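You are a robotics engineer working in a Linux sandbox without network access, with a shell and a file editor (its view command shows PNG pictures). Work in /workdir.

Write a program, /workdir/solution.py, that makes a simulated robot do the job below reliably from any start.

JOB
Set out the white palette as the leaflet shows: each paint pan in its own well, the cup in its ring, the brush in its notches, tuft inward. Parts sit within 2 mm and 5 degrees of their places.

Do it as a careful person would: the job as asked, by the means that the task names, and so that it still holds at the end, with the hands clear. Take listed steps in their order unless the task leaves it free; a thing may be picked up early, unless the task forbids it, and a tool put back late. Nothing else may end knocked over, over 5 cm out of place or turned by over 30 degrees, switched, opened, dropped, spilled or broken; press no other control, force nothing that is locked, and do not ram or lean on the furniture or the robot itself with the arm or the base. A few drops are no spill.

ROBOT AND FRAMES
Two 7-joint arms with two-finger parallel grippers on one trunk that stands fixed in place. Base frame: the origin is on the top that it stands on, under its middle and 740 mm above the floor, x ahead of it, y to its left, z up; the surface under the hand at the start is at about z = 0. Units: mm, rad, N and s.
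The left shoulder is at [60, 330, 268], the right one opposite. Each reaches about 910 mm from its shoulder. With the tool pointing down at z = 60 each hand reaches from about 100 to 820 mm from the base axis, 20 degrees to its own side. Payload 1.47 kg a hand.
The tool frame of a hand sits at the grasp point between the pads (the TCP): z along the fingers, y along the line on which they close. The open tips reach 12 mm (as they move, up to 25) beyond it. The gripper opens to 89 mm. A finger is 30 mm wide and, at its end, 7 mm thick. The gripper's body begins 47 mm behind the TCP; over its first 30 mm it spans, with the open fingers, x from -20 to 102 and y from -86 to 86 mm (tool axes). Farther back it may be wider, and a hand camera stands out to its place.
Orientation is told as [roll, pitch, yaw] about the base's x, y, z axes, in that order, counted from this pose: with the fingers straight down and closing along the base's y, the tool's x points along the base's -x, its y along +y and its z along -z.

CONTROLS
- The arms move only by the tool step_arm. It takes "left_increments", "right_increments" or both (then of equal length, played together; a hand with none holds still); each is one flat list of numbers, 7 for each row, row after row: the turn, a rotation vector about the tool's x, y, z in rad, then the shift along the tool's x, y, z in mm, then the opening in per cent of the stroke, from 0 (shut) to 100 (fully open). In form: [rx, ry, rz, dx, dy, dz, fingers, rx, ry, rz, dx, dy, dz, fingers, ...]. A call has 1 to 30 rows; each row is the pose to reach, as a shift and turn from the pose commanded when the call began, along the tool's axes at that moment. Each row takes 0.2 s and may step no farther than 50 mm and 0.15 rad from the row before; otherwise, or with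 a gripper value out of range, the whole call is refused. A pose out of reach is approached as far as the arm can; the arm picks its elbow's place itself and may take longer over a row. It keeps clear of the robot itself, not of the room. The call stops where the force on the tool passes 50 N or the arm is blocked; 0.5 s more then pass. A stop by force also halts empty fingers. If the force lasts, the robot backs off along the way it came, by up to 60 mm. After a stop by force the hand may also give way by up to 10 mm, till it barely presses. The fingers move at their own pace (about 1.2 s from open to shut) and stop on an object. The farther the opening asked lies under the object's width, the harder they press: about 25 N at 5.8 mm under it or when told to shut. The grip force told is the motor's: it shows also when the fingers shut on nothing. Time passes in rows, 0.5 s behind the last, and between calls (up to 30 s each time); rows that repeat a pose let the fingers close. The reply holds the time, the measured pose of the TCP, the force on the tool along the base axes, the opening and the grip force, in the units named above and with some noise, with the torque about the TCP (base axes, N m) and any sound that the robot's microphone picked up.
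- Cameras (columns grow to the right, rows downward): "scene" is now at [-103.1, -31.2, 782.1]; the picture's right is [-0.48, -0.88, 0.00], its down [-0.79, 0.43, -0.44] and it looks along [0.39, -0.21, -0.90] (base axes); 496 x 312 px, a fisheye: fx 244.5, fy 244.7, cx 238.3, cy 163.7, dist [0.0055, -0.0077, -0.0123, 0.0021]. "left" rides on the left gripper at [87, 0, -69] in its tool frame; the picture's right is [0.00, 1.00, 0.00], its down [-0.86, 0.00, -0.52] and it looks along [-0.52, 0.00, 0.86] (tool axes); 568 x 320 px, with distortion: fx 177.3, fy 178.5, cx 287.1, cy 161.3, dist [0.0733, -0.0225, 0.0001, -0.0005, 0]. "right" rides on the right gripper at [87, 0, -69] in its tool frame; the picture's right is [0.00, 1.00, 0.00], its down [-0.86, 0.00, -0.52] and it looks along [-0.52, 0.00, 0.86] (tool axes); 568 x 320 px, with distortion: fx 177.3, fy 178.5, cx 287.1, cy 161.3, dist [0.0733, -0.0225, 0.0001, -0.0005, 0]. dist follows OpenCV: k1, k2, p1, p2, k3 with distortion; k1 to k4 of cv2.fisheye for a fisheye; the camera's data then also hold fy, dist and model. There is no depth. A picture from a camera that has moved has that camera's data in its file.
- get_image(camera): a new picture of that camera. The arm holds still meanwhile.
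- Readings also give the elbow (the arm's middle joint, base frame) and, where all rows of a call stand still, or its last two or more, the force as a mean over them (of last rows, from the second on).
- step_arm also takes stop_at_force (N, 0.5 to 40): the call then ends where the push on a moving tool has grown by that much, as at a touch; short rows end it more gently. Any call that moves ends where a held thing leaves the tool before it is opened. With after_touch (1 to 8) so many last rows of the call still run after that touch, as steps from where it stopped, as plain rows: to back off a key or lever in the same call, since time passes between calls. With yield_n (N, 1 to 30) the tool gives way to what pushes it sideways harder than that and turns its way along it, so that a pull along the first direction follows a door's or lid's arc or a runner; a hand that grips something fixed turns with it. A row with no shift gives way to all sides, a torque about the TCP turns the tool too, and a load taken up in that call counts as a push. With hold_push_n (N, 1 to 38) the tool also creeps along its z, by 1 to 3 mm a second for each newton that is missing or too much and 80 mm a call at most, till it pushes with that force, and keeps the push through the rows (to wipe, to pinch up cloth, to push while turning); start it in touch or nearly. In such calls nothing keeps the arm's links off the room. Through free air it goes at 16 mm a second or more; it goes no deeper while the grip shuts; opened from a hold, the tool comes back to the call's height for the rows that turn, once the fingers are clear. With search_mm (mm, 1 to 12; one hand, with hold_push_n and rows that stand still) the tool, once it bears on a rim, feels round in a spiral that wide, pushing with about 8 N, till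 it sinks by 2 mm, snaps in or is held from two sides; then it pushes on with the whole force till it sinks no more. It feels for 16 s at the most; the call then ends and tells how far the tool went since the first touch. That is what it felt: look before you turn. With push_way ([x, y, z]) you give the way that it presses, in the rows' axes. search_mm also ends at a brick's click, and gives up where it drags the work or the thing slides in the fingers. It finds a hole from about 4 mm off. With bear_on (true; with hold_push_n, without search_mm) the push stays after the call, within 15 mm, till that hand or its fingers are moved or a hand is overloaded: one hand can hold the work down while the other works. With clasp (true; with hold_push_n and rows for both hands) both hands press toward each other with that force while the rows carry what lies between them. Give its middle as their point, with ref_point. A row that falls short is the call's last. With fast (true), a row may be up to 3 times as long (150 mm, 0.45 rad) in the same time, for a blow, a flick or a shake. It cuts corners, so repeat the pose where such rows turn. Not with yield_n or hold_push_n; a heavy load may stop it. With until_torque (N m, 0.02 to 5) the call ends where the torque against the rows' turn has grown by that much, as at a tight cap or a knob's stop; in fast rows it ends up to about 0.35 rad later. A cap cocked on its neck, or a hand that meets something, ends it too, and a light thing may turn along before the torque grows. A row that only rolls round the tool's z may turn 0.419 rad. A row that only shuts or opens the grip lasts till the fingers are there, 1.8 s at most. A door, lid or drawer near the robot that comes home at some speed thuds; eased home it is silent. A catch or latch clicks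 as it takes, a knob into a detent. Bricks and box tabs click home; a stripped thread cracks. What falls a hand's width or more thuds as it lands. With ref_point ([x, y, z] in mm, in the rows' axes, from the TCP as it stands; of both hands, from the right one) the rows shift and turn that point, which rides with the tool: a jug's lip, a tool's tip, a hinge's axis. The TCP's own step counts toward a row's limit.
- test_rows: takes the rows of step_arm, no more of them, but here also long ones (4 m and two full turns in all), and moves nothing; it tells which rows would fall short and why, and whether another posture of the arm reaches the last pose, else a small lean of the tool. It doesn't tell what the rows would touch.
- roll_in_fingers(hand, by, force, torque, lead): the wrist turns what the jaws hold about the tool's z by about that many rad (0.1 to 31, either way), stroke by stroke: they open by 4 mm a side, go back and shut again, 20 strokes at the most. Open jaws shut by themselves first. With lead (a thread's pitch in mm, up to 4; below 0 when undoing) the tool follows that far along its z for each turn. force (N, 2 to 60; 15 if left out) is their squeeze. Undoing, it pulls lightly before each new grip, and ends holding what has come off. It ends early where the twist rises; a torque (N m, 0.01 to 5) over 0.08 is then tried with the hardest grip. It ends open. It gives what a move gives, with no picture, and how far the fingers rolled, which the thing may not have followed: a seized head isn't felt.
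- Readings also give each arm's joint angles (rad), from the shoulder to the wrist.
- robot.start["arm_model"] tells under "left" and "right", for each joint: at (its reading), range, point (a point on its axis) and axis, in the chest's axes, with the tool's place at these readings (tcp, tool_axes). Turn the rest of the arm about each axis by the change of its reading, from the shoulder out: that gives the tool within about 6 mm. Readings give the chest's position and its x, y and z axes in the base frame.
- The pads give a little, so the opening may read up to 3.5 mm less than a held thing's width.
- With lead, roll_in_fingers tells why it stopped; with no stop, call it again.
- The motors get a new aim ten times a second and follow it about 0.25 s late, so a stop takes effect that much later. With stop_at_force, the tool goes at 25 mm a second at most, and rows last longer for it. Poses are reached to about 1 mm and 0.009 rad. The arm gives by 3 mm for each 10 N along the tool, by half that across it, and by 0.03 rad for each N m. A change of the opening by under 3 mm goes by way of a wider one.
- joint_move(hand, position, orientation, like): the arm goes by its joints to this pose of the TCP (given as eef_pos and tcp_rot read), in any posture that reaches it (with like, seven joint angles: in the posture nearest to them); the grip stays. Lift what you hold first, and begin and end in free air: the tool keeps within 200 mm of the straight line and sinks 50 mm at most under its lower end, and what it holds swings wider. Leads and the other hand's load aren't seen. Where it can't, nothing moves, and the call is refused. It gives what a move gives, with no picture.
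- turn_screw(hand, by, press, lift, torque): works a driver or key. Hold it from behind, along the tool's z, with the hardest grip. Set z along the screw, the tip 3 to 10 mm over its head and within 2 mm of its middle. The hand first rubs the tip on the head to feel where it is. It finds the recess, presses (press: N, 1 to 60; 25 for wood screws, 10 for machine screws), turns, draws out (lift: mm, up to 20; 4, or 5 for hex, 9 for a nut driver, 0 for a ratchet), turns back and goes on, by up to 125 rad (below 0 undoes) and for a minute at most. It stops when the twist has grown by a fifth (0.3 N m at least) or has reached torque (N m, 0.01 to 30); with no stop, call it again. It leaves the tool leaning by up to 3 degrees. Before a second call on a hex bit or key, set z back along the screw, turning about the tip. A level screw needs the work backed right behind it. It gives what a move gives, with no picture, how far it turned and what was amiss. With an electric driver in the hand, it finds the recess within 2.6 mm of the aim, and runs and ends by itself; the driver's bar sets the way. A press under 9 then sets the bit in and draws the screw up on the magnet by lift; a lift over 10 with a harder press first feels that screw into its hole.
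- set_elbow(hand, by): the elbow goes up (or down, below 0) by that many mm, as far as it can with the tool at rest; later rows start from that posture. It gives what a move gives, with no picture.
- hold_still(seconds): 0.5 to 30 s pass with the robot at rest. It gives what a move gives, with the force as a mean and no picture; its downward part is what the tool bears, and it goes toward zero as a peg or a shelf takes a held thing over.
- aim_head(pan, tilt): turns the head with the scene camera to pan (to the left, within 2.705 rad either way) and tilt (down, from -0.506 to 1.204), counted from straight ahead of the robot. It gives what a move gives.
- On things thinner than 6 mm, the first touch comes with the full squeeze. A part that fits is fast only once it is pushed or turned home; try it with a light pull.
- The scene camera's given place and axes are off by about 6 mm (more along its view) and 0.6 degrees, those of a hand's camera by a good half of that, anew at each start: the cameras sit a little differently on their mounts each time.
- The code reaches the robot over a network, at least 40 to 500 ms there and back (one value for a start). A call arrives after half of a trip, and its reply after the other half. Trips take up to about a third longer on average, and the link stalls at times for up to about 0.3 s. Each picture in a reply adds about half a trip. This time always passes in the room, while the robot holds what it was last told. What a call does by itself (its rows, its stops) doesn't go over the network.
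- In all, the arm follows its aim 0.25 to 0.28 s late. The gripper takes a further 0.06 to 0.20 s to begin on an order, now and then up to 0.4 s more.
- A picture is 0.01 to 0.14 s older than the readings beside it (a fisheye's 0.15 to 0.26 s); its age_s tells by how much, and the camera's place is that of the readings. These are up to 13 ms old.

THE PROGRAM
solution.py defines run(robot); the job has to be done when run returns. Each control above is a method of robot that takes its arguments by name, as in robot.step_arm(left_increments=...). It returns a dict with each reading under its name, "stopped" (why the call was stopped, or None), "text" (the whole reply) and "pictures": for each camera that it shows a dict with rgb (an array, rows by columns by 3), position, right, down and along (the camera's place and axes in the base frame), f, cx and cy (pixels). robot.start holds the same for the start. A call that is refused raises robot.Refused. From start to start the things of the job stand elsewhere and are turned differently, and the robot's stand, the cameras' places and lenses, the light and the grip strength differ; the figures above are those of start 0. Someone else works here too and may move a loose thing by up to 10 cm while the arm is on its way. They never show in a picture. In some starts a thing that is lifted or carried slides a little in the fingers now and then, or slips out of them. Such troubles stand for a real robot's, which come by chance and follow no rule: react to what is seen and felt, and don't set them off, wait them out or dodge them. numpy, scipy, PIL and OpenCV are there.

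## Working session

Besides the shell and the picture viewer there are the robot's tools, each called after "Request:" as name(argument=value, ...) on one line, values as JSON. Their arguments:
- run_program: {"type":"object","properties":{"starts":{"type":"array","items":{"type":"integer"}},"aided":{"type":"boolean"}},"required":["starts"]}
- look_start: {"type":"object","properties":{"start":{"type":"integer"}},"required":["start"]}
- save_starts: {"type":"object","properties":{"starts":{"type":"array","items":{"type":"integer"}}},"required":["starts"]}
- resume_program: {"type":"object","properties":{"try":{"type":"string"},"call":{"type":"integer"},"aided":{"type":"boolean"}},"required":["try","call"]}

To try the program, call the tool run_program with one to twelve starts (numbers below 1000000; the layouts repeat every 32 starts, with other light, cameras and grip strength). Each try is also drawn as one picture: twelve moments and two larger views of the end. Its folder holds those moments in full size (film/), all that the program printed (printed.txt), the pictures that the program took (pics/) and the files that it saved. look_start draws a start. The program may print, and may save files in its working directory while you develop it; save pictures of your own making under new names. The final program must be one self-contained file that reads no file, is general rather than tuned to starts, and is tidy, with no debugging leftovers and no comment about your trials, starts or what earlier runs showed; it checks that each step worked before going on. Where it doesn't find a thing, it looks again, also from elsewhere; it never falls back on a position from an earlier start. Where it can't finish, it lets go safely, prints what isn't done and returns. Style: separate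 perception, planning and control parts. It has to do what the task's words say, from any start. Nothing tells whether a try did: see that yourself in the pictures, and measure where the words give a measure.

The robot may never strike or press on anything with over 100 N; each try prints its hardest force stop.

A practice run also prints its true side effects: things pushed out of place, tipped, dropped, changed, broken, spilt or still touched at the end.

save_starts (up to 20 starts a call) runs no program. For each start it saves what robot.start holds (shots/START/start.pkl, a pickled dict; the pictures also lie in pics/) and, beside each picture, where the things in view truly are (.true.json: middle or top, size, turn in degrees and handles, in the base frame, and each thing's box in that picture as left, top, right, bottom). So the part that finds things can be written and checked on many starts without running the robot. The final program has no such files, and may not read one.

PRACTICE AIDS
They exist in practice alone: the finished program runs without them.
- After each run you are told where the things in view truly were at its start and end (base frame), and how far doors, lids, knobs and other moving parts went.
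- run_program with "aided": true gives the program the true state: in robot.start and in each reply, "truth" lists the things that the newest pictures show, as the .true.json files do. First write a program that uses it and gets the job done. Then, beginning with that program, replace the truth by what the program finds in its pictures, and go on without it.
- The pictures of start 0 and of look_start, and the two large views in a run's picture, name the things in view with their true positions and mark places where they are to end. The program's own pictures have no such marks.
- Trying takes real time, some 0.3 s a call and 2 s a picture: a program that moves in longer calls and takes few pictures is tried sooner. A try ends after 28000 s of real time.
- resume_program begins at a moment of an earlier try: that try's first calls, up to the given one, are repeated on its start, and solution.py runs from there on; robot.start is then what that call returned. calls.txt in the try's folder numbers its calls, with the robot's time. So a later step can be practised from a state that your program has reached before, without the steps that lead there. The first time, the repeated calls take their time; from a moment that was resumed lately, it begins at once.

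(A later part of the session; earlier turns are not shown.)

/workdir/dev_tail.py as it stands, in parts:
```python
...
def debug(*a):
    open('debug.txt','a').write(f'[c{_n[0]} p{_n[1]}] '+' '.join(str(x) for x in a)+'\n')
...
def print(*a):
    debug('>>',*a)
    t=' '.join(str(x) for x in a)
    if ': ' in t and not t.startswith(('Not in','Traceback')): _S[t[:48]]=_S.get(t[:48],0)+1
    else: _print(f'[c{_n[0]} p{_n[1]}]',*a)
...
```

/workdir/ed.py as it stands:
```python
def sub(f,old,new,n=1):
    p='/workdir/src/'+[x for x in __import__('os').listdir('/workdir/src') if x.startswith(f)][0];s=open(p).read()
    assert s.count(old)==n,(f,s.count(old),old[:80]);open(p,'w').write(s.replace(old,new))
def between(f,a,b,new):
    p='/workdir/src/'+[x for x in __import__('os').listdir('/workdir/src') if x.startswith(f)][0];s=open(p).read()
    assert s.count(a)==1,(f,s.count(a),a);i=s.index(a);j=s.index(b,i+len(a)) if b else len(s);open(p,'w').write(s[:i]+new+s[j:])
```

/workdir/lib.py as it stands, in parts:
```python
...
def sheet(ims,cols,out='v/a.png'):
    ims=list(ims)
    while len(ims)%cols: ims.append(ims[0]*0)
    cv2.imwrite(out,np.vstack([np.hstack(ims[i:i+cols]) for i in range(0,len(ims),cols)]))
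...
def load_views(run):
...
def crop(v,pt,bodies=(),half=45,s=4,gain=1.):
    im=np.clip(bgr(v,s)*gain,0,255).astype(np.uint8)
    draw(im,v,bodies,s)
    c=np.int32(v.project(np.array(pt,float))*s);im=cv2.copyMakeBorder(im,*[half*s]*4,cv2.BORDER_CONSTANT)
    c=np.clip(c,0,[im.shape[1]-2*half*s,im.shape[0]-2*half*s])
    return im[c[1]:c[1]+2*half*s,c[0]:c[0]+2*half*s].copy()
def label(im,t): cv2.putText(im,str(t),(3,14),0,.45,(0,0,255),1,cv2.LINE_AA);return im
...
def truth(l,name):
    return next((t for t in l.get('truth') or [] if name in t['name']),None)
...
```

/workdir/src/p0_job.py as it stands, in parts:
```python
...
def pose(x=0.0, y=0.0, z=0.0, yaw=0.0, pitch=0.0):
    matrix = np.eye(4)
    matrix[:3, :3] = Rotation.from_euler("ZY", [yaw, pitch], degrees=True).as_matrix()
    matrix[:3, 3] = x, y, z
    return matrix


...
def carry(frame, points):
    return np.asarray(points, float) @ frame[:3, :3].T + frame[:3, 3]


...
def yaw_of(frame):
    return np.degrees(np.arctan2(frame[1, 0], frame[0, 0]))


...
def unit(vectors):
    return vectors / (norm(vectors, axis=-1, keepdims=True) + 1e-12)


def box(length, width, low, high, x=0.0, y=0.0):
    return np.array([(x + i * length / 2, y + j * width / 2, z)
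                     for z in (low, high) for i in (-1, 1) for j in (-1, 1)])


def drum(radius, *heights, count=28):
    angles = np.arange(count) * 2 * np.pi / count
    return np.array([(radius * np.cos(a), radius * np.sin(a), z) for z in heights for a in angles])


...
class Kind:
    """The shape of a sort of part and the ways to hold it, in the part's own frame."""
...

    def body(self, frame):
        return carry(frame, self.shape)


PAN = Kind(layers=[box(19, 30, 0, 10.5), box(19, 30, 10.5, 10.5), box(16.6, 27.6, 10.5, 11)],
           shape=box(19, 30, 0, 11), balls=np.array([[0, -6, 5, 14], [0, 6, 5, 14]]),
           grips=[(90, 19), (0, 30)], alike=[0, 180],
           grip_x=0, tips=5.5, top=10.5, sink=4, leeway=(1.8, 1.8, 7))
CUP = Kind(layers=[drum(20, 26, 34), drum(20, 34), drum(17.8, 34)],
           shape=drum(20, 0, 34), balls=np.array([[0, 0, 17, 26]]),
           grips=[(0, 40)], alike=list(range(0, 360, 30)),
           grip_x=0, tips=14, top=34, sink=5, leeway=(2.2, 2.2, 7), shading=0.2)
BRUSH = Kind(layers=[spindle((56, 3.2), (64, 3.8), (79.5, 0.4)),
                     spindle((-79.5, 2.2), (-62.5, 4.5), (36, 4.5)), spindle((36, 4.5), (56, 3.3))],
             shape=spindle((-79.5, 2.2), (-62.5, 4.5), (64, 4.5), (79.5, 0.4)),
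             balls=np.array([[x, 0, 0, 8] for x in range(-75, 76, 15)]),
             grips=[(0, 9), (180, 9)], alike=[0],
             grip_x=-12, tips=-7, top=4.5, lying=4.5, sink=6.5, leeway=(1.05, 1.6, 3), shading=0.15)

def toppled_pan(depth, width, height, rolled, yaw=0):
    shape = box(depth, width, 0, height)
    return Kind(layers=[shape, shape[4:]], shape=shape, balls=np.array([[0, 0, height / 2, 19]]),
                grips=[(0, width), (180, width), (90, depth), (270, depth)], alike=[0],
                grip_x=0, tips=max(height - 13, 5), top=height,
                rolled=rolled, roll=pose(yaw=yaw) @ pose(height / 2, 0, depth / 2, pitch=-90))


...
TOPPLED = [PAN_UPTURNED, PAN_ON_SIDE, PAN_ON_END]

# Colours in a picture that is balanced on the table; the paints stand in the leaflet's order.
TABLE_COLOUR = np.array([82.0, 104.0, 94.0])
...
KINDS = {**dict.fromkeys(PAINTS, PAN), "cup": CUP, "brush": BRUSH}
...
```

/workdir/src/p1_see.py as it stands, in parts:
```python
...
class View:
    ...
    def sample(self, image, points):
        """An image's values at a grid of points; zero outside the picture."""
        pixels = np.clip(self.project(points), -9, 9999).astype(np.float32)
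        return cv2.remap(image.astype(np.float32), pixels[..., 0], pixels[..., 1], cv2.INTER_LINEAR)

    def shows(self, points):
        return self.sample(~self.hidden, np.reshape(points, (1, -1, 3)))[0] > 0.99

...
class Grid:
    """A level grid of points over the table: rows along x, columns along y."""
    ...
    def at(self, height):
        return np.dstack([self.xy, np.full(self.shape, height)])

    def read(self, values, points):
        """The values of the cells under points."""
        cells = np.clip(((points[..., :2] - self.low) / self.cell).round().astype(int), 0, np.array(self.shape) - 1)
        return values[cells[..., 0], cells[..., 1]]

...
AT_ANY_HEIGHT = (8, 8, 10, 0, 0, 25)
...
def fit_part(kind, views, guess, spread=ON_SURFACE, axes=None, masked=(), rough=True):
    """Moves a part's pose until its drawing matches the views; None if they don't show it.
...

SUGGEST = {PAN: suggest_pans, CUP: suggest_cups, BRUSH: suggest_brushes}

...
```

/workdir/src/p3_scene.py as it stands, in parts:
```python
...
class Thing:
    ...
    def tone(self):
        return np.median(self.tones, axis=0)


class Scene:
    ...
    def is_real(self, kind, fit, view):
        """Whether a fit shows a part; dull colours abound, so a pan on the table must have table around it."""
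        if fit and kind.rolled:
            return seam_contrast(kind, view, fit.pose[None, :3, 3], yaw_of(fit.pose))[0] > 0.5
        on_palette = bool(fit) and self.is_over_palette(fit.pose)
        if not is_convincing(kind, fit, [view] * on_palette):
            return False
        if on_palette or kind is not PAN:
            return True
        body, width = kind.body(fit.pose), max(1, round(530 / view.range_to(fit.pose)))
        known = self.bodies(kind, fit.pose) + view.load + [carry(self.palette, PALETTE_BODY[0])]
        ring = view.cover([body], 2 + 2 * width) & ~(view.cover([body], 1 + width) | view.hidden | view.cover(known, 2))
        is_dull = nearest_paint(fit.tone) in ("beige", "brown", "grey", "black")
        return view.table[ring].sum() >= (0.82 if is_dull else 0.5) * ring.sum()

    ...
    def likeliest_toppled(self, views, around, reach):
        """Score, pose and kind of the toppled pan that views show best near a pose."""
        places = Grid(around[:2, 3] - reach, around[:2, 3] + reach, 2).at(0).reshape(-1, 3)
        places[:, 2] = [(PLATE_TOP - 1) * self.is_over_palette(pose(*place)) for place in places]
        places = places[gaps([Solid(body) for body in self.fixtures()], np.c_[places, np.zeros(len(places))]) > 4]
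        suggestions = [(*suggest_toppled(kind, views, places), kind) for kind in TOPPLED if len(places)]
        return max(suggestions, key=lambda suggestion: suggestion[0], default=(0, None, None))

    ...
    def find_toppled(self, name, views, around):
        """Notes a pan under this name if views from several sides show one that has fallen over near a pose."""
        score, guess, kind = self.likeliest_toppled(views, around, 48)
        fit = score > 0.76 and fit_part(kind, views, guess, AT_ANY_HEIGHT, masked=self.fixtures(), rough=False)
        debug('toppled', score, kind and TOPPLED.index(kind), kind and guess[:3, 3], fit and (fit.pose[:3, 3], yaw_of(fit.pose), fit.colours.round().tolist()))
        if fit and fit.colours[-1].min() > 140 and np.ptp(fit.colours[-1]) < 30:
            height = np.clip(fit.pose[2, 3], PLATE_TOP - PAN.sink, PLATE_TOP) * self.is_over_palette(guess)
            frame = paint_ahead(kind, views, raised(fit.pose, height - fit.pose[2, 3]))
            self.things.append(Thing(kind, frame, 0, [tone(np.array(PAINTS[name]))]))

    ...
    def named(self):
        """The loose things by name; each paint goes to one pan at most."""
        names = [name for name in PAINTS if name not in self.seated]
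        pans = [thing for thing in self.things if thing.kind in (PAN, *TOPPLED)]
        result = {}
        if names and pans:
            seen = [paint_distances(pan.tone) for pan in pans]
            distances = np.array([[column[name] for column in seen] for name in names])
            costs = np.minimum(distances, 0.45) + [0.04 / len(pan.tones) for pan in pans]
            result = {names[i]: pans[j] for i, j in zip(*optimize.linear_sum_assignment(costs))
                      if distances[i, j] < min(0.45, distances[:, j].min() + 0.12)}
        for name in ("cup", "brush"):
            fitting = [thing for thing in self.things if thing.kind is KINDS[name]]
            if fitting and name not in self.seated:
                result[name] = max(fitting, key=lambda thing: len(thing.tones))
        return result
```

```bash
cd /workdir && sed -n 331,640p src/p5*.py; cat dev_tail.py
```

```text
                    point = carry(inv(scene.palette), [*place[:2, 3], PLATE_TOP])
                    scene.find_toppled(name, self.views_around(point, with_palette=False), place)
            return name in scene.named()

        def is_found(hand):
            view = self.look(hand)
            guess = None if name in scene.named() else scene.find_on_palette(name, view)
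            if guess is not None:
                fit = scene.fit_on_palette(name, self.views_around(guess[:3, 3]), guess, AT_ANY_HEIGHT)
                if fit and could_be(name, fit):
                    scene.note_on_palette(name, fit)
            return name in scene.named() or any(map(has_toppled_at, scene.white_boxes(view) + [around]))

        on_palette = (scene.palette @ pose(x, y) for x in (-95, 0, 95) for y in (-42, 42))
        if not (name in scene.named() or self.search(around, is_found) or any(map(has_toppled_at, on_palette))):
            raise Lost("it was not found")
        self.rig.last_known[name] = scene.named()[name].pose
        return scene.named()[name]

    # ---- Taking ----------------------------------------------------------------------

    def take(self, name, thing, grip):
        rig, scene, hand = self.rig, self.scene, grip.take.hand
        rig.set_fingers(hand, grip.opening)
        self.travel(grip.take)
        planned = thing.pose
        view = self.look(hand)
        if scene.named().get(name) is not thing or not scene.measure(thing, view):
            raise Setback("it is no longer there")
        if not is_near(planned, thing.pose, 6, 8):
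            raise Setback("it is not where it was")
        goal = thing.pose @ grip.hold
        if not rig.can_glide(hand, goal):
            self.refuse(grip.take, "the grip is out of reach")
        if not (rig.glide(hand, raised(goal, 12), 10, 0, stop_at_force=4) and rig.glide(hand, goal, 4, stop_at_force=4)):
            self.refuse(grip.take, "the fingers met something")
        if not is_near(rig.tool(hand), goal, 2.5, 2):
            self.refuse(grip.take, "the hand did not get there")
        rig.set_fingers(hand, 0)
        if not rig.is_holding(hand, thing.kind, grip.width):
            rig.set_fingers(hand, grip.opening)
            scene.things.remove(thing)
            self.refuse(grip.take, "the fingers did not close on it")
        scene.pick_up(thing)
        rig.loads[hand] = Load(name, thing, grip.width, squared(inv(rig.tool(hand)) @ thing.pose, inv(grip.hold)))
        for tool in self.planner.way_up(rig.tool(hand), grip.width):
            rig.glide(hand, tool, 15, 0)

    # ---- Putting ---------------------------------------------------------------------

    def let_go(self, hand):
        rig, load = self.rig, self.rig.loads[hand]
        rig.loads[hand], rig.last_known[load.name] = None, rig.tool(hand)
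        rig.set_fingers(hand, load.width + RELEASE_PLAY)
        rig.rise(hand, HOVER, 10)

    def put_down(self, stance):
        """Sets the held part on the table under a stance, where it is loose again."""
        rig, hand = self.rig, stance.hand
        load = rig.loads[hand]
        self.travel(stance)
        view = self.look(hand)
        spot = raised(stance.tool, -HOVER) @ load.pose
        if not view.shows_bare(load.thing.kind.body(spot) * [1, 1, 0]):
            self.refuse(stance, "the spot for it is taken")
        if rig.glide(hand, raised(stance.tool, 8 - HOVER), 10, 0, stop_at_force=4):
            rig.glide(hand, raised(stance.tool, -4 - HOVER), 1.5, 0, stop_at_force=3)
        lying = rig.tool(hand) @ load.pose
        load.thing.pose = pose(*lying[:2, 3], load.thing.kind.lying, yaw_of(lying))
        self.scene.things.append(load.thing)
        self.let_go(hand)

    def put_rolled(self, grip):
        """Sets a toppled part down again after a quarter turn."""
        load = self.rig.loads[grip.take.hand]
        load.pose = load.pose @ inv(rolling(load.thing.kind, grip.hold))
        load.thing.kind = load.thing.kind.rolled
        self.put_down(grip.put)

    def put_aside(self, hand):
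        """Sets the held part on the nearest free spot of the table."""
        load = self.rig.loads[hand]
        kind = load.thing.kind
        for spot in self.planner.free_spots(kind, self.rig.tool(hand)):
            stance = self.planner.put(hand, kind, spot, inv(load.pose), load.width)
            if stance.cost < np.inf:
                return self.put_down(stance)
        self.rig.glide(hand, raised(self.rig.tool(hand), -self.rig.tool(hand)[2, 3]), 15, 0, stop_at_force=3)
        self.let_go(hand)

    def aim(self, hand, name):
        """Looks at the palette; gives the tool's pose that seats the held part, or None."""
        load = self.rig.loads[hand]
        view = self.look(hand, for_parts=False)
        if view.palette is not None:
            return turned_like(load.thing.kind, self.scene.place(name), view.tool @ load.pose) @ inv(load.pose)
        return None

    def approach(self, hand, name):
        """Brings the held part just over its place, wherever the palette is by then; gives the pose that seats it."""
        rig, scene, load = self.rig, self.scene, self.rig.loads[hand]
        kind = load.thing.kind
        for _ in range(5):
            stance = self.planner.put(hand, kind, scene.place(name), inv(load.pose), load.width)
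            if stance.cost == np.inf:
                raise Setback("its place cannot be reached with this grip")
            self.travel(stance)
            seat = self.aim(hand, name)
            if seat is None:
                self.search_palette(scene.palette, [hand])
            elif is_near(raised(seat, HOVER), stance.tool, 8, 6):
                if not rig.can_glide(hand, seat):
                    self.refuse(stance, "its place is out of reach")
                if not rig.glide(hand, raised(seat, kind.sink + 6), 10, stop_at_force=4):
                    raise Setback("the way down to its place is not free")
                return seat
        raise Setback("the palette could not be made out")

    def lower(self, hand, seat, rim):
        """Lowers the held part gently from just over a rim; gives the height over its seat at which it bears."""
        rig = self.rig
        self.settle(hand, raised(seat, rim + 2.5))
        if rig.glide(hand, raised(seat, -4), 1, 0, stop_at_force=3):
            raise Setback("it met nothing where its place should be")
        reached = rig.tool(hand)
        debug('lower', (reached - seat)[:3, 3] @ pose(yaw=yaw_of(seat @ TOOL_DOWN))[:3, :3])
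        if reached[2, 3] - seat[2, 3] > 0.6:
            reached = rig.press(hand)
            debug('pressed', (reached - seat)[:3, 3] @ pose(yaw=yaw_of(seat @ TOOL_DOWN))[:3, :3], (rig.tool(hand) - seat)[2, 3].round(1), rig.readings[hand + '_ft_force'])
        return reached[2, 3] - seat[2, 3]

    def slide_home(self, hand, seat):
        """Slides the held brush along its notches, which leave it free that way, to its seat."""
        rig, axis = self.rig, self.scene.palette[:3, 0]
        for attempt in range(9):
            miss = (seat - rig.tool(hand))[:3, 3] @ axis
            debug('slide', miss)
            if attempt and abs(miss) < 0.45:
                break
            rig.glide(hand, pose(*(miss * axis)) @ rig.tool(hand), 2)

    def seat(self, hand, name):
        """Lowers the held part into its place and lets go; tells whether it went in just as expected.

        If it won't go in, the hand looks again and feels around. The rim seems to be higher than it is
        if the part has slid down in the fingers.
        """
        rig, sink = self.rig, KINDS[name].sink
        rim = sink
        for hops in (HOPS[:1], HOPS):
            seat = self.approach(hand, name)
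            for hop in hops:
                debug('seat', name, hop)
                shift = carry(pose(yaw=yaw_of(seat @ TOOL_DOWN)), [*hop, 0])
                height = self.lower(hand, pose(*shift) @ seat, rim)
                if height < max(0.7 * sink, rim - sink + 1.0):
                    if name == "brush":
                        self.slide_home(hand, seat)
                    self.let_go(hand)
                    self.scene.seated.add(name)
                    return abs(height) < 0.7 and rim < sink + 0.8
                rim = np.clip(height, rim, sink + 4)
                rig.rise(hand, rim + 5 - height / 2, 4)
            rig.rise(hand, seat[2, 3] + HOVER - rig.tool(hand)[2, 3], 15)
        raise Setback("it does not go into its place")

    def feel(self, hand, name):
        """Feels with shut fingers whether a pan lies flat in its well; if it doesn't, it counts as loose again."""
        rig, scene = self.rig, self.scene
        hover, opening = rig.tool(hand), rig.fingers[hand]
        touch = touching(hover, carry(scene.place(name), [0, 0, PAN.shape[:, 2].max()]))
        rig.set_fingers(hand, 0)
        if rig.can_glide(hand, touch) and rig.glide(hand, raised(touch, 9), 10, stop_at_force=4):
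            height = self.lower(hand, touch, PAN.sink)
            debug('felt', name, height)
            if height > 1.2:
                scene.unseat(name, raised(PLACES[name], PAN.sink / 2))
        rig.rise(hand, hover[2, 3] - rig.tool(hand)[2, 3], 15)
        rig.set_fingers(hand, opening)

    # ---- The job ---------------------------------------------------------------------

    def views_around(self, point, with_palette=True):
        """Pictures from several sides of a point in the palette's frame; each gives the palette's pose if need be."""
        scene, views, visited = self.scene, [], []
        for _ in range(8):
            hands = [visited[-1].hand] if views else self.calibrated
            stances = [stance for hand in hands for stance in self.planner.viewpoints(
                hand, carry(scene.palette, point), (170, 230), (75, 60), self.rig.opening(hand))]
            stance = self.planner.most_different(stances, visited)
            if stance is None or len(views) == 3:
                break
            visited.append(stance)
            with contextlib.suppress(Setback):
                self.travel(stance)
                view = self.look(stance.hand, for_parts=False)
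                views += [] if with_palette and view.palette is None else [view]
        if len(views) < 2:
            self.search_palette(scene.palette, self.calibrated)
            raise Setback("the palette could not be seen from two sides")
        return views

    def verify(self, name, views, spread):
        """Checks a seated part in some views, and from nearby if they leave a doubt."""
        scene = self.scene
        if name not in scene.seated:
            return
        if not (views and scene.is_in_place(name, scene.fit_on_palette(name, views, PLACES[name], spread))):
            scene.judge(name, self.views_around(PLACES[name][:3, 3]))

    def check_seated(self, hand, name, is_sure):
        """Checks a part that a hand has just let go. One view can't tell a height, nor the brush's place lengthwise."""
        view = self.look(hand)
        if name in PAINTS and not is_sure:
            self.feel(hand, name)
        is_enough = view.palette is not None and (name in PAINTS or (name == "cup" and is_sure))
        self.verify(name, [view] if is_enough else [], ON_SURFACE)

    def inspect(self):
        views = self.views_around([0, 0, PLATE_TOP])
        for name in PLACES:
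            self.verify(name, views, AT_ANY_HEIGHT)

    def set_out(self, name):
        """Brings one part to its place, by way of a spot on the table if one grip can't do it."""
        scene, planner = self.scene, self.planner
        for _ in range(6):
            if name in scene.seated:
                return
            thing = self.locate(name)
            grip = planner.grip(thing, scene.place(name), self.calibrated)
            if grip and thing.kind.rolled:
                self.take(name, thing, grip)
                self.put_rolled(grip)
            elif grip:
                self.take(name, thing, grip)
                self.check_seated(grip.take.hand, name, self.seat(grip.take.hand, name))
            elif grip := planner.relay(thing, scene.place(name), self.calibrated):
                self.take(name, thing, grip)
                self.put_down(grip.put)
            else:
                scene.things.remove(thing)
                raise Setback("it cannot be reached where it seems to be")
        if name not in scene.seated:
            raise Setback("it is still not in its place")

    def recover(self):
        """Brings the hands up from the table and empties them."""
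        for hand in HANDS:
            height = self.rig.tool(hand)[2, 3]
            if height < HOVER + 15:
                self.rig.rise(hand, HOVER + 35 - height, 10)
            if self.rig.loads[hand]:
                self.put_aside(hand)

    def persist(self, what, step, tries):
        """Runs a step again after each setback; tells whether it worked in the end."""
        self.planner.failed.clear()
        for _ in range(tries):
            try:
                self.recover()
                step()
                return True
            except (Setback, Slip) as setback:
                print(f"{what}: {setback}")
            except (ValueError, cv2.error) as error:
                print(f"{what}: a picture or a plan could not be worked out ({error})")
                debug(traceback.format_exc())
            except Lost as loss:
                print(f"{what}: {loss}")
                break
        return False

    def work(self):
        scene = self.scene
        if self.persist("survey", self.survey, 3):
            debug('survey', self.calibrated, self.scene.palette[:2, 3], yaw_of(self.scene.palette), {h: l * [1, 1, 1, 1e3, 1e3, 1e3, 100, 1, 1] for h, l in self.rig.lenses.items()}, len(self.scene.things), [n for n in PLACES if n not in self.scene.named()])
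            for _ in range(3):
                for name in PLACES:
                    self.persist(name, functools.partial(self.set_out, name), 10)
                self.persist("inspection", self.inspect, 3)
                if len(scene.seated) == len(PLACES):
                    break
        self.persist("parking", self.park, 6)
        missing = [name for name in PLACES if name not in scene.seated]
        print("Not in place: " + ", ".join(missing) if missing else "The palette is set out.")


def run(robot):
    Worker(robot).work()


import pickle, time, traceback
np.set_printoptions(precision=1, suppress=True, linewidth=200)
_n=[0,0]
_T=[None];LIMIT=1400
def debug(*a):
    open('debug.txt','a').write(f'[c{_n[0]} p{_n[1]}] '+' '.join(str(x) for x in a)+'\n')
_print=print;_S={}
def print(*a):
    debug('>>',*a)
    t=' '.join(str(x) for x in a)
    if ': ' in t and not t.startswith(('Not in','Traceback')): _S[t[:48]]=_S.get(t[:48],0)+1
    else: _print(f'[c{_n[0]} p{_n[1]}]',*a)
class Rec:
    def __init__(s,r): s.r=r;s.start=r.start;s.Refused=r.Refused
    def __getattr__(s,name):
        def f(**kw):
            _n[0]+=1
            try: rep=getattr(s.r,name)(**kw)
            except s.Refused as e:
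                debug('REFUSED',name,str(e)[:30],np.array(kw.get('position',0)),np.round(kw.get('like',0),2).tolist());raise
            if name=='get_image': _T[0]=rep.get('truth')
            if name=='test_rows':
                if 'every row' not in rep['text'] and LIMIT<9000: debug('TEST',rep['text'][:300])
            elif name!='get_image':
                h=kw.get('hand') or ('left' if 'left_increments' in kw else 'right')
                dq=abs(np.array(kw['like'])-rep[h+'_joint angles']).max() if 'like' in kw else 0
                snd=[l for l in rep['text'].split('\n') if 'sound' in l.lower() or 'heard' in l.lower()]
                open('moves.txt','a').write(f"[c{_n[0]} p{_n[1]}] t{rep['clock']} {name} {h} {rep[h+'_eef_pos']} w{rep[h+'_gripper_width']} F{rep[h+'_ft_force']} q{rep[h+'_joint angles']} dq{dq:.2f} {rep['stopped'] or ''} {snd or ''}\n")
                if dq>.3: debug('POSTURE',h,round(dq,2))
                if snd: debug('SOUND',snd)
                if _n[0]>LIMIT: raise RuntimeError('limit')
                if rep['stopped'] and kw.get('stop_at_force')!=3: debug('STOP',name,h,rep[h+'_eef_pos'],rep['stopped'][:120])
            return rep
        return f
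_view=Rig.view
def _logged(self,camera,picture=None):
    v=_view(self,camera,picture);w=_W[0]
    pickle.dump(dict(cam=camera,pic=v.picture,last={k:x for k,x in self.readings.items() if k not in('pictures','arm_model')},lens=v.lens.copy(),load=v.load,held=self.loads.get(camera) and self.loads[camera].pose,
        palette=w.scene.palette,seated=set(w.scene.seated),things=[(['pan','cup','brush','up','side','end'][([PAN,CUP,BRUSH]+TOPPLED).index(t.kind)],t.pose,t.tones[:]) for t in w.scene.things],call=_n[0],truth=_T[0]),open('views.pkl','ab'))
    _n[1]+=1;return v
Rig.view=_logged
_W=[None]
_take=Worker.take
def _t(self,name,thing,grip):
    debug('TAKE',name,thing.pose[:3,3],round(yaw_of(thing.pose)),grip.take.hand,'w',grip.width,'lean',round(tilt_of(grip.take.tool@TOOL_DOWN)),'cost',round(grip.take.cost,1),round(grip.put.cost,1),'things',len(self.scene.things))
    return _take(self,name,thing,grip)
Worker.take=_t
def run(robot):
    t0=time.process_time();_W[0]=Worker(Rec(robot))
    try: _W[0].work()
    except Exception: print(traceback.format_exc()[-700:])
    sc=_W[0].scene;_print('; '.join(k+(f' x{n}' if n>1 else '') for k,n in _S.items()))
    if sc.palette is not None: print('palette',sc.palette[:2,3],round(yaw_of(sc.palette),1),'cpu',round(time.process_time()-t0),'clock',_W[0].rig.readings['clock'])
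```

Request:
resume_program(try="028_start13", call=376, aided=true)

```text
start 13: the program ran to its end; ended at 906 s after 183 calls; force stops 0; side effects: none; picture: runs/030_start13/film.png
truly, at the start (base frame, mm): watercolour palette middle [295.0, 30.0, 15.0], turned -90.0 degrees; yellow paint pan middle [292.0, 337.0, 6.0], turned 105.0 degrees; orange paint pan middle [405.0, 231.0, 6.0], turned -73.0 degrees; pink paint pan middle [433.0, 293.0, 6.0], turned -69.0 degrees; purple paint pan middle [301.0, -380.0, 6.0], turned -116.0 degrees; blue paint pan middle [170.0, -79.0, 6.0], turned -99.0 degrees; teal paint pan middle [470.0, -250.0, 6.0], turned 93.0 degrees; green paint pan middle [274.0, -198.0, 6.0], turned -101.0 degrees; beige paint pan middle [175.0, 122.0, 6.0], turned 18.0 degrees; brown paint pan middle [229.0, 348.0, 6.0], turned -51.0 degrees; grey paint pan middle [185.0, 31.0, 6.0], turned 97.0 degrees; black paint pan middle [313.0, -249.0, 6.0], turned -80.0 degrees; small water cup middle [430.0, 349.0, 17.0], turned 25.0 degrees; watercolour brush middle [378.0, -231.0, 15.0], turned -10.0 degrees; palette leaflet middle [572.0, 17.0, 133.0], turned -94.0 degrees; brush rest middle [375.0, -245.0, 9.0], turned -100.0 degrees
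truly, at the end (base frame, mm): watercolour palette middle [295.0, 30.0, 15.0], turned -90.0 degrees; yellow paint pan middle [295.0, 142.0, 18.0], turned -90.0 degrees; orange paint pan middle [295.0, 110.0, 18.0], turned -90.0 degrees; red paint pan middle [294.0, 77.0, 18.0], turned -90.0 degrees; pink paint pan middle [295.0, 44.0, 18.0], turned 90.0 degrees; purple paint pan middle [295.0, 10.0, 18.0], turned 90.0 degrees; blue paint pan middle [296.0, -23.0, 18.0], turned -90.0 degrees; teal paint pan middle [244.0, 142.0, 18.0], turned -90.0 degrees; green paint pan middle [245.0, 110.0, 18.0], turned 90.0 degrees; beige paint pan middle [245.0, 76.0, 18.0], turned -90.0 degrees; brown paint pan middle [245.0, 43.0, 18.0], turned 90.0 degrees; grey paint pan middle [245.0, 10.0, 18.0], turned -90.0 degrees; black paint pan middle [245.0, -22.0, 18.0], turned -90.0 degrees; small water cup middle [162.0, -50.0, 20.0], turned 26.0 degrees; watercolour brush middle [378.0, -231.0, 15.0], turned -10.0 degrees; brush rest middle [375.0, -245.0, 9.0], turned -100.0 degrees
dropped cup call 13 p 1 ([162.0, -50.0, 20.0], 26.0, 90)
cup False call 132 p 36 ([162.0, -50.0, 20.0], 26.0, 90) {'cup: it is no longer there': 1, 'cup: it was not found': 1}
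Traceback (most recent call last):
  File "solution.py", line 2303, in run
    drop(w,'cup',at,hh,way);job(w,'cup')
    ~~~~^^^^^^^^^^^^^^^^^^^
  File "solution.py", line 2292, in drop
    th=w.locate(name);goal=sc.palette@at;goal[2,3]=height
  File "solution.py", line 1934, in locate
    raise Lost("it was not found")
<run_path>.Lost: it was not found
```

```bash
cd /workdir && cat lib.py t27.py ed.py && python rep.py 030_start13 | head -30; ls runs/030_start13/pics | head -50
```

```text
import glob,os
_d=os.path.dirname(os.path.abspath(__file__))
exec(compile(''.join(open(f).read() for f in sorted(glob.glob(_d+'/src/p*.py'))),'sol','exec'))
import pickle,json,time,sys
np.set_printoptions(precision=2,suppress=True,linewidth=170)
def tool_of(r,h):
    T=np.eye(4);T[:3,:3]=Rotation.from_euler('xyz',r[h+'_tcp_rot']).as_matrix();T[:3,3]=r[h+'_eef_pos'];return T@TOOL_DOWN
def logview(l,lens=None):
    h=l['cam'];return View(l['pic'],lens,tool_of(l['last'],h),l['last'][h+'_gripper_width'])
def startviews(s):
    d=pickle.load(open(f'{_d}/shots/{s}/start.pkl','rb'));th={}
    for f in glob.glob(f'{_d}/shots/{s}/pics/*.true.json'):
        for t in json.load(open(f))['things']: th[t['name']]=t
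    return d,{c:View(d['pictures'][c],None,*((tool_of(d,c),d[c+'_gripper_width']) if c!='scene' else ())) for c in d['pictures']},th
def sheet(ims,cols,out='v/a.png'):
    ims=list(ims)
    while len(ims)%cols: ims.append(ims[0]*0)
    cv2.imwrite(out,np.vstack([np.hstack(ims[i:i+cols]) for i in range(0,len(ims),cols)]))
def bgr(v,s=1): return cv2.resize(np.ascontiguousarray(v.picture['rgb'][...,::-1]),None,fx=s,fy=s,interpolation=cv2.INTER_CUBIC)
def draw(im,v,bodies,s=1,col=(0,255,255)):
    for b in bodies:
        uv=np.clip((v.project(b)+.5)*s-.5,-3000,3000);cv2.polylines(im,[cv2.convexHull(np.int32(uv*16))],True,col,1,cv2.LINE_AA,4)
def load_views(run):
    L=[]
    with open(f'{_d}/runs/{run}/views.pkl','rb') as f:
        while True:
            try: L.append(pickle.load(f))
            except EOFError: break
    for l in L:
        h=l['cam']
        l['v']=View(l['pic']) if h=='scene' else View(l['pic'],l['lens'].copy(),tool_of(l['last'],h),l['last'][h+'_gripper_width'],l['load'])
    return L
def crop(v,pt,bodies=(),half=45,s=4,gain=1.):
    im=np.clip(bgr(v,s)*gain,0,255).astype(np.uint8)
    draw(im,v,bodies,s)
    c=np.int32(v.project(np.array(pt,float))*s);im=cv2.copyMakeBorder(im,*[half*s]*4,cv2.BORDER_CONSTANT)
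    c=np.clip(c,0,[im.shape[1]-2*half*s,im.shape[0]-2*half*s])
    return im[c[1]:c[1]+2*half*s,c[0]:c[0]+2*half*s].copy()
def label(im,t): cv2.putText(im,str(t),(3,14),0,.45,(0,0,255),1,cv2.LINE_AA);return im
def debug(*a): pass
def scene_of(l):
    sc=Scene();sc.room.bare[:170,:]=True;sc.room.rebuild();sc.palette=l["palette"];sc.seated=set(l['seated'])
    sc.things=[Thing(dict(zip(['pan','cup','brush','up','side','end'],[PAN,CUP,BRUSH]+TOPPLED))[k],p,0,t) for k,p,t in l['things']];sc.rest=next((t.pose for t in sc.things if t.kind is BRUSH),None);return sc
def recalibrate(L,verbose=True):
    first=next(i for i,l in enumerate(L) if l['things']);out={}
    for h in HANDS:
        ls=[l for l in L[:first] if l['cam']==h and l['palette'] is not None][-5:]
        if len(ls)<4: continue
        lens=[l for l in L[:first+12] if l['cam']==h][-1]['lens'].copy()
        for l in ls: l['v'].lens=lens
        sc=Scene();f=fit_palette([l['v'] for l in ls],L[first]['palette'],sc,(8,6,4,3,2,1.5),True)
        if verbose: print(h,f.holds,f.pose[:2,3],round(yaw_of(f.pose),2),f.lens*[1,1,1,1e3,1e3,1e3,100,1,1])
        for l in L:
            if l['cam']==h: l['v'].lens=f.lens
    return first
def truth(l,name):
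    return next((t for t in l.get('truth') or [] if name in t['name']),None)
def replay(run,n):
    """Scene, planner and readings as they were at view n of a run."""
    L=load_views(run);l=L[n];sc=scene_of(l);sc.room=Room()
    for m in L[:n+1]:
        if m is L[0] or m['cam']=='scene' or True: sc.room.add(m['v'])
    sc.move_palette(l['palette'])
    for t in sc.things: sc.room.flat|=sc.room.grid.footprint(t.body,10)
    sc.room.rebuild()
    d=pickle.load(open(f'{_d}/shots/{int(run.split("start")[1])%32}/start.pkl','rb'))
    return L,sc,Planner(d,sc)
from lib import *
L=load_views(sys.argv[1]);ims=[]
for n in map(int,sys.argv[4:]):
    l=L[n];v=l['v'];t=truth(l,sys.argv[2]) or dict(centre=eval(sys.argv[3]),tilt=-1)
    ims.append(label(crop(v,t['centre'],[],half=36,s=4),f"{n} t{t['tilt']}"))
sheet(ims,4)
def sub(f,old,new,n=1):
    p='/workdir/src/'+[x for x in __import__('os').listdir('/workdir/src') if x.startswith(f)][0];s=open(p).read()
    assert s.count(old)==n,(f,s.count(old),old[:80]);open(p,'w').write(s.replace(old,new))
def between(f,a,b,new):
    p='/workdir/src/'+[x for x in __import__('os').listdir('/workdir/src') if x.startswith(f)][0];s=open(p).read()
    assert s.count(a)==1,(f,s.count(a),a);i=s.index(a);j=s.index(b,i+len(a)) if b else len(s);open(p,'w').write(s[:i]+new+s[j:])
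== 030_start13
c0 p0 cup [429, 349, 0] l w40 l0
c57 p17 REFUSED joint_move it found no way there; nothing [109.4 241.4 226. ] [1.4, 0.11, 0.0, 2.08, 0.61, 0.61, -1.13]
c59 p17 REFUSED joint_move it found no way there; nothing [109.4 241.4 226. ] [1.4, 0.11, 0.0, 2.08, 0.61, 0.61, -1.13]
c61 p17 REFUSED joint_move it found no way there; nothing [109.4 241.4 226. ] [1.4, 0.11, 0.0, 2.08, 0.61, 0.61, -1.13]
c62 p17 REFUSED joint_move it found no way there; nothing [110.1 227.5 242.5] [1.34, 0.04, 0.05, 2.1, 0.6, 0.65, -1.13]
c65 p17 REFUSED joint_move it found no way there; nothing [109.4 241.4 226. ] [1.4, 0.11, 0.0, 2.08, 0.61, 0.61, -1.13]
c66 p17 TEST right hand would fall short: row 1, 2 (row 1: the arm would meet the other arm; short by 8.0 mm and 0.0 rad; no clear posture
c68 p17 REFUSED joint_move it found no way there; nothing [123.6 255.6 226. ] [1.29, 0.31, 0.0, 1.75, 0.62, 1.04, -1.64]
c70 p17 REFUSED joint_move it found no way there; nothing [123.6 255.6 226. ] [1.29, 0.31, 0.0, 1.75, 0.62, 1.04, -1.64]
c72 p17 REFUSED joint_move it found no way there; nothing [123.6 255.6 226. ] [1.29, 0.31, 0.0, 1.75, 0.62, 1.04, -1.64]
c73 p17 REFUSED joint_move it found no way there; nothing [122.2 253.5 228.3] [1.25, 0.27, 0.06, 1.8, 0.6, 0.98, -1.57]
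c76 p17 REFUSED joint_move it found no way there; nothing [123.6 255.6 226. ] [1.29, 0.31, 0.0, 1.75, 0.62, 1.04, -1.64]
c77 p17 TEST right hand would fall short: row 1, 2 (row 1: the arm would meet the other arm; short by 3.0 mm and 0.052 rad; no clear postu
c82 p18 cup [186, -73, 0] l w40 l0
c86 p19 >> cup: it is no longer there
c132 p36 >> cup: it was not found
c171 p51 REFUSED joint_move it found no way there; nothing [  70.6 -428.6  226. ] [-1.25, -1.03, -0.45, 2.75, -0.05, 1.82, -2.46]
419_left.json
419_left.png
423_left.json
423_left.png
434_right.json
434_right.png
435_left.json
435_left.png
436_scene.json
436_scene.png
438_left.json
438_left.png
440_left.json
440_left.png
442_left.json
442_left.png
444_left.json
444_left.png
448_right.json
448_right.png
451_left.json
451_left.png
455_right.json
455_right.png
457_right.json
457_right.png
461_right.json
461_right.png
463_right.json
463_right.png
465_right.json
465_right.png
467_right.json
467_right.png
471_right.json
471_right.png
504_right.json
504_right.png
508_left.json
508_left.png
510_left.json
510_left.png
513_left.json
513_left.png
515_left.json
515_left.png
519_right.json
519_right.png
522_left.json
522_left.png
```

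View /workdir/runs/030_start13/film.png

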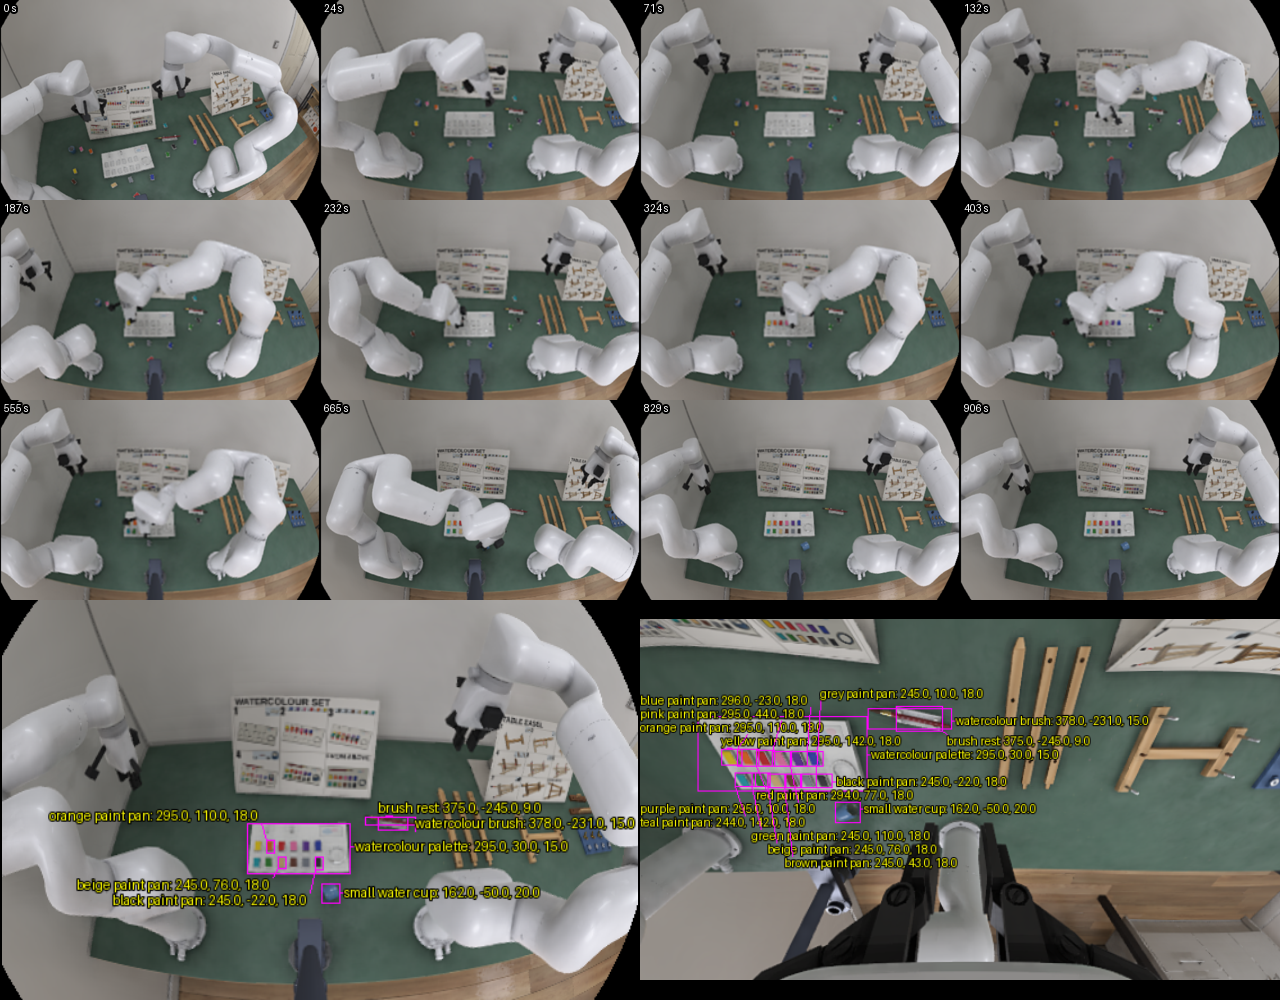

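```bash
cd /workdir && python - <<'E'
from lib import *
L=load_views('030_start13');ims=[]
for n,l in enumerate(L):
    v=l['v']
    if l['cam']=='scene':continue
    p=np.array([162,-50,20.])
    if v.shows(p[None]).all() and norm(v.origin-p)<420:
        ims.append(label(crop(v,p,[],half=30,s=4),f"{n} d{norm(v.origin-p):.0f}"))
print(len(ims));sheet(ims[:15],5)
print(truth(L[3],'cup'))
E
```

```text
10
{'name': 'small water cup', 'centre': [162.0, -50.0, 20.0], 'size': [40.0, 40.0, 34.0], 'yaw': 26.0, 'tilt': 90, 'foot_top_z': [-8.0, 48.0]}
```

View /workdir/v/a.png

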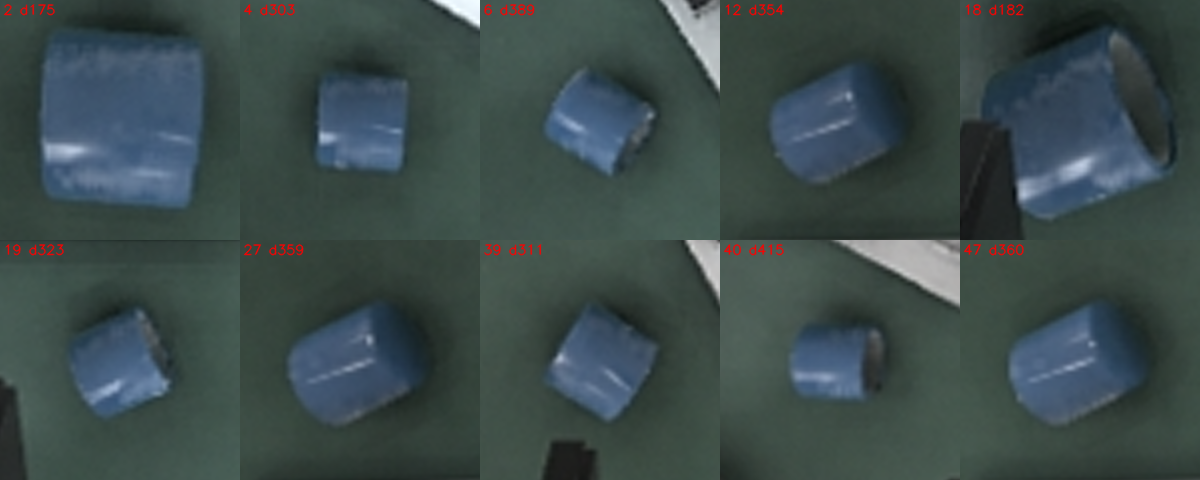

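```bash
cd /workdir && cp -r src src_bak5 && python - <<'E'
from ed import *
sub('p0','''    def body(self, frame):
        return carry(frame, self.shape)
''','''    def body(self, frame):
        return carry(frame, self.shape)

    @property
    def upright(self):
        return self.rolled.upright if self.rolled else self
''')
between('p0','def toppled_pan(','# Colours in a picture','''def toppled(shape, faces, rolled, yaw=0):
    """The kind of a part that has fallen over; faces are the patches of it that may differ in colour."""
    depth, width, height = np.ptp(shape, axis=0).round()
    return Kind(layers=[shape, *faces], shape=shape, balls=np.array([[0, 0, height / 2, norm([depth, width, height]) / 2]]),
                grips=[(0, width), (180, width), (90, depth), (270, depth)], alike=[0],
                grip_x=0, tips=np.clip(height - 13, 5, rolled.upright.tips + 12), top=height, shading=rolled.shading,
                rolled=rolled, roll=pose(yaw=yaw) @ pose(height / 2, 0, depth / 2, pitch=-90))


def toppled_pan(depth, width, height, rolled, yaw=0):
    return toppled(box(depth, width, 0, height), [box(depth, width, height, height)], rolled, yaw)


def lying_drum(radius, *ends):
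    return drum(radius, *ends)[:, [2, 0, 1]] + [0, 0, 20]


# A pan on its side or its end has the paint toward +x, and a cup on its side the mouth.
PAN_ON_SIDE = toppled_pan(11, 30, 19, PAN)
PAN_ON_END = toppled_pan(11, 19, 30, PAN, 90)
PAN_UPTURNED = toppled_pan(19, 30, 11, PAN_ON_SIDE)
TOPPLED_PANS = [PAN_UPTURNED, PAN_ON_SIDE, PAN_ON_END]
CUP_ON_SIDE = toppled(lying_drum(20, -17, 17), [lying_drum(17.8, -17), lying_drum(17.8, 17)], CUP)
CUP_UPTURNED = toppled(CUP.shape, [drum(17.8, 34)], CUP_ON_SIDE)

''')
sub('p0','tips=np.clip(height - 13, 5, rolled.upright.tips + 12)','tips=np.clip(height - 13, 5, 12)')
sub('p3','for kind in TOPPLED if len(places)','for kind in TOPPLED_PANS if len(places)')
sub('p3','TOPPLED.index(kind)','TOPPLED_PANS.index(kind)')
sub('p3','thing.kind in (PAN, *TOPPLED)]','thing.kind.upright is PAN]')
sub('p3','if thing.kind is KINDS[name]]','if thing.kind.upright is KINDS[name]]')
sub('p1','''SUGGEST = {PAN''','''def is_cup_blue(colours):
    tones = tone(colours)
    return (tones[..., 1] < -0.3) & (abs(tones[..., 2]) < 0.27)


def fit_toppled_cup(views, places):
    """The kind and the fit of a cup, on its side or upturned, at the bluest of some places; (None, None) for none."""
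    core = places[:, None] + box(20, 20, 12, 26)
    shares = np.mean([is_cup_blue(view.sample(view.balanced, core)).mean(axis=1) for view in views], axis=0)
    place = np.median(places[shares > shares.max() - 0.03], axis=0)
    guesses = [(CUP_UPTURNED, 0)] + [(CUP_ON_SIDE, yaw) for yaw in (0, 45, 90, 135)]
    fits = [(kind, fit_part(kind, views, pose(*place, yaw), AT_ANY_HEIGHT)) for kind, yaw in guesses if shares.max() > 0.6]
    debug('cup fits', shares.max(), place, [fit and (round(fit.score, 3), fit.pose[:3, 3], round(yaw_of(fit.pose))) for _, fit in fits])
    return max(((kind, fit) for kind, fit in fits if fit), key=lambda pair: pair[1].score, default=(None, None))


def mouth_ahead(views, frame):
    """Of the two poses of a cup on its side, the one with the mouth toward +x, judged by the end best seen."""
    view, turned = max(itertools.product(views, (frame, frame @ pose(yaw=180))),
                       key=lambda pair: unit(pair[0].origin - carry(pair[1], [17, 0, 20])) @ pair[1][:3, 0])
    is_bottom = is_cup_blue(view.sample(view.balanced, carry(turned, lying_drum(8, 17))[None])).mean() > 0.6
    return turned @ pose(yaw=180 * is_bottom)


SUGGEST = {PAN''')
sub('p3','''        if fit and kind.rolled:
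            return seam''','''        if fit and kind.rolled and kind.upright is CUP:
            return fit.score > 0.7 and is_cup_blue(fit.colours[:len(fit.colours) if kind is CUP_UPTURNED else 1]).all()
        if fit and kind.rolled:
            return seam''')
E
python - <<'E'
import sys;sys.path.insert(0,'/workdir')
import re
for f in ['lib.py','expbase.py','dev_tail.py']:
    s=open('/workdir/'+f).read()
    s=s.replace("['pan','cup','brush','up','side','end']","['pan','cup','brush','up','side','end','cside','cup_up']").replace("[PAN,CUP,BRUSH]+TOPPLED","[PAN,CUP,BRUSH]+TOPPLED_PANS+[CUP_ON_SIDE,CUP_UPTURNED]")
    open('/workdir/'+f,'w').write(s)
E
cat > t50.py <<'E'
from lib import *
import lib
lib.debug=print
L=load_views('030_start13')
places=Grid(np.array([150,-40])-48,np.array([150,-40])+48,4).at(0).reshape(-1,3)
for ns in [(2,18,4),(2,12,19),(4,6,12),(19,27,39),(2,27)]:
    vs=[L[n]['v'] for n in ns];t=time.time()
    k,f=fit_toppled_cup(vs,places)
    m=mouth_ahead(vs,f.pose);print(k is CUP_ON_SIDE,m[:3,3],yaw_of(m),f.colours.round().tolist(),time.time()-t)
E
python t50.py
```

```text
cup fits 1.0 [162. -44.   0.] [(np.float64(0.84), array([164.  , -49.  ,   1.66]), 3), (np.float64(0.865), array([168.85, -46.65,   4.11]), 25), (np.float64(0.864), array([168.88, -46.58,   4.14]), 25), (np.float64(0.912), array([160.66, -50.57,  -1.86]), 116), (np.float64(0.912), array([160.64, -50.59,  -1.89]), 116)]
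True [160.64 -50.59  -1.89] -63.51877875188475 [[77.0, 101.0, 126.0], [79.0, 105.0, 134.0], [84.0, 106.0, 130.0]] 4.508119106292725
cup fits 1.0 [162. -46.   0.] [(np.float64(0.891), array([161.94, -50.36,  -0.61]), 5), (np.float64(0.906), array([168.95, -46.81,   5.46]), 25), (np.float64(0.909), array([168.97, -46.55,   5.86]), 26), (np.float64(0.939), array([160.87, -50.63,  -2.18]), 116), (np.float64(0.939), array([160.87, -50.63,  -2.18]), 116)]
True [160.87 -50.63  -2.18] -63.769522260409985 [[86.0, 112.0, 143.0], [77.0, 103.0, 131.0], [83.0, 107.0, 132.0]] 4.205705642700195
cup fits 1.0 [162. -44.   0.] [(np.float64(0.915), array([161.5 , -50.29,   1.62]), 3), (np.float64(0.902), array([167.97, -47.82,   5.78]), 19), (np.float64(0.909), array([167.38, -47.05,   6.3 ]), 27), (np.float64(0.935), array([160.72, -50.76,  -1.43]), 116), (np.float64(0.935), array([160.71, -50.8 ,  -1.47]), 116)]
True [160.71 -50.8   -1.47] -63.86450599502419 [[86.0, 114.0, 145.0], [91.0, 118.0, 145.0], [87.0, 116.0, 150.0]] 2.846906900405884
cup fits 1.0 [162. -46.   0.] [(np.float64(0.916), array([161.71, -50.04,   1.08]), -1), (np.float64(0.892), array([168.51, -47.43,   5.75]), 17), (np.float64(0.902), array([167.47, -46.44,   6.3 ]), 31), (np.float64(0.936), array([160.78, -50.53,  -1.61]), 116), (np.float64(0.936), array([160.77, -50.54,  -1.62]), 116)]
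True [160.77 -50.54  -1.62] -63.688005612134155 [[85.0, 112.0, 141.0], [80.0, 102.0, 127.0], [83.0, 108.0, 137.0]] 2.2610979080200195
cup fits 1.0 [162. -52.   0.] [(np.float64(0.896), array([161.89, -50.64,  -0.8 ]), 5), (np.float64(0.909), array([168.77, -47.11,   4.98]), 26), (np.float64(0.912), array([168.69, -46.88,   5.2 ]), 27), (np.float64(0.944), array([160.98, -50.51,  -2.17]), 116), (np.float64(0.944), array([160.98, -50.51,  -2.18]), 116)]
True [160.98 -50.51  -2.18] -63.793263014507176 [[85.0, 111.0, 142.0], [87.0, 115.0, 150.0], [60.0, 83.0, 104.0]] 2.088353395462036
```

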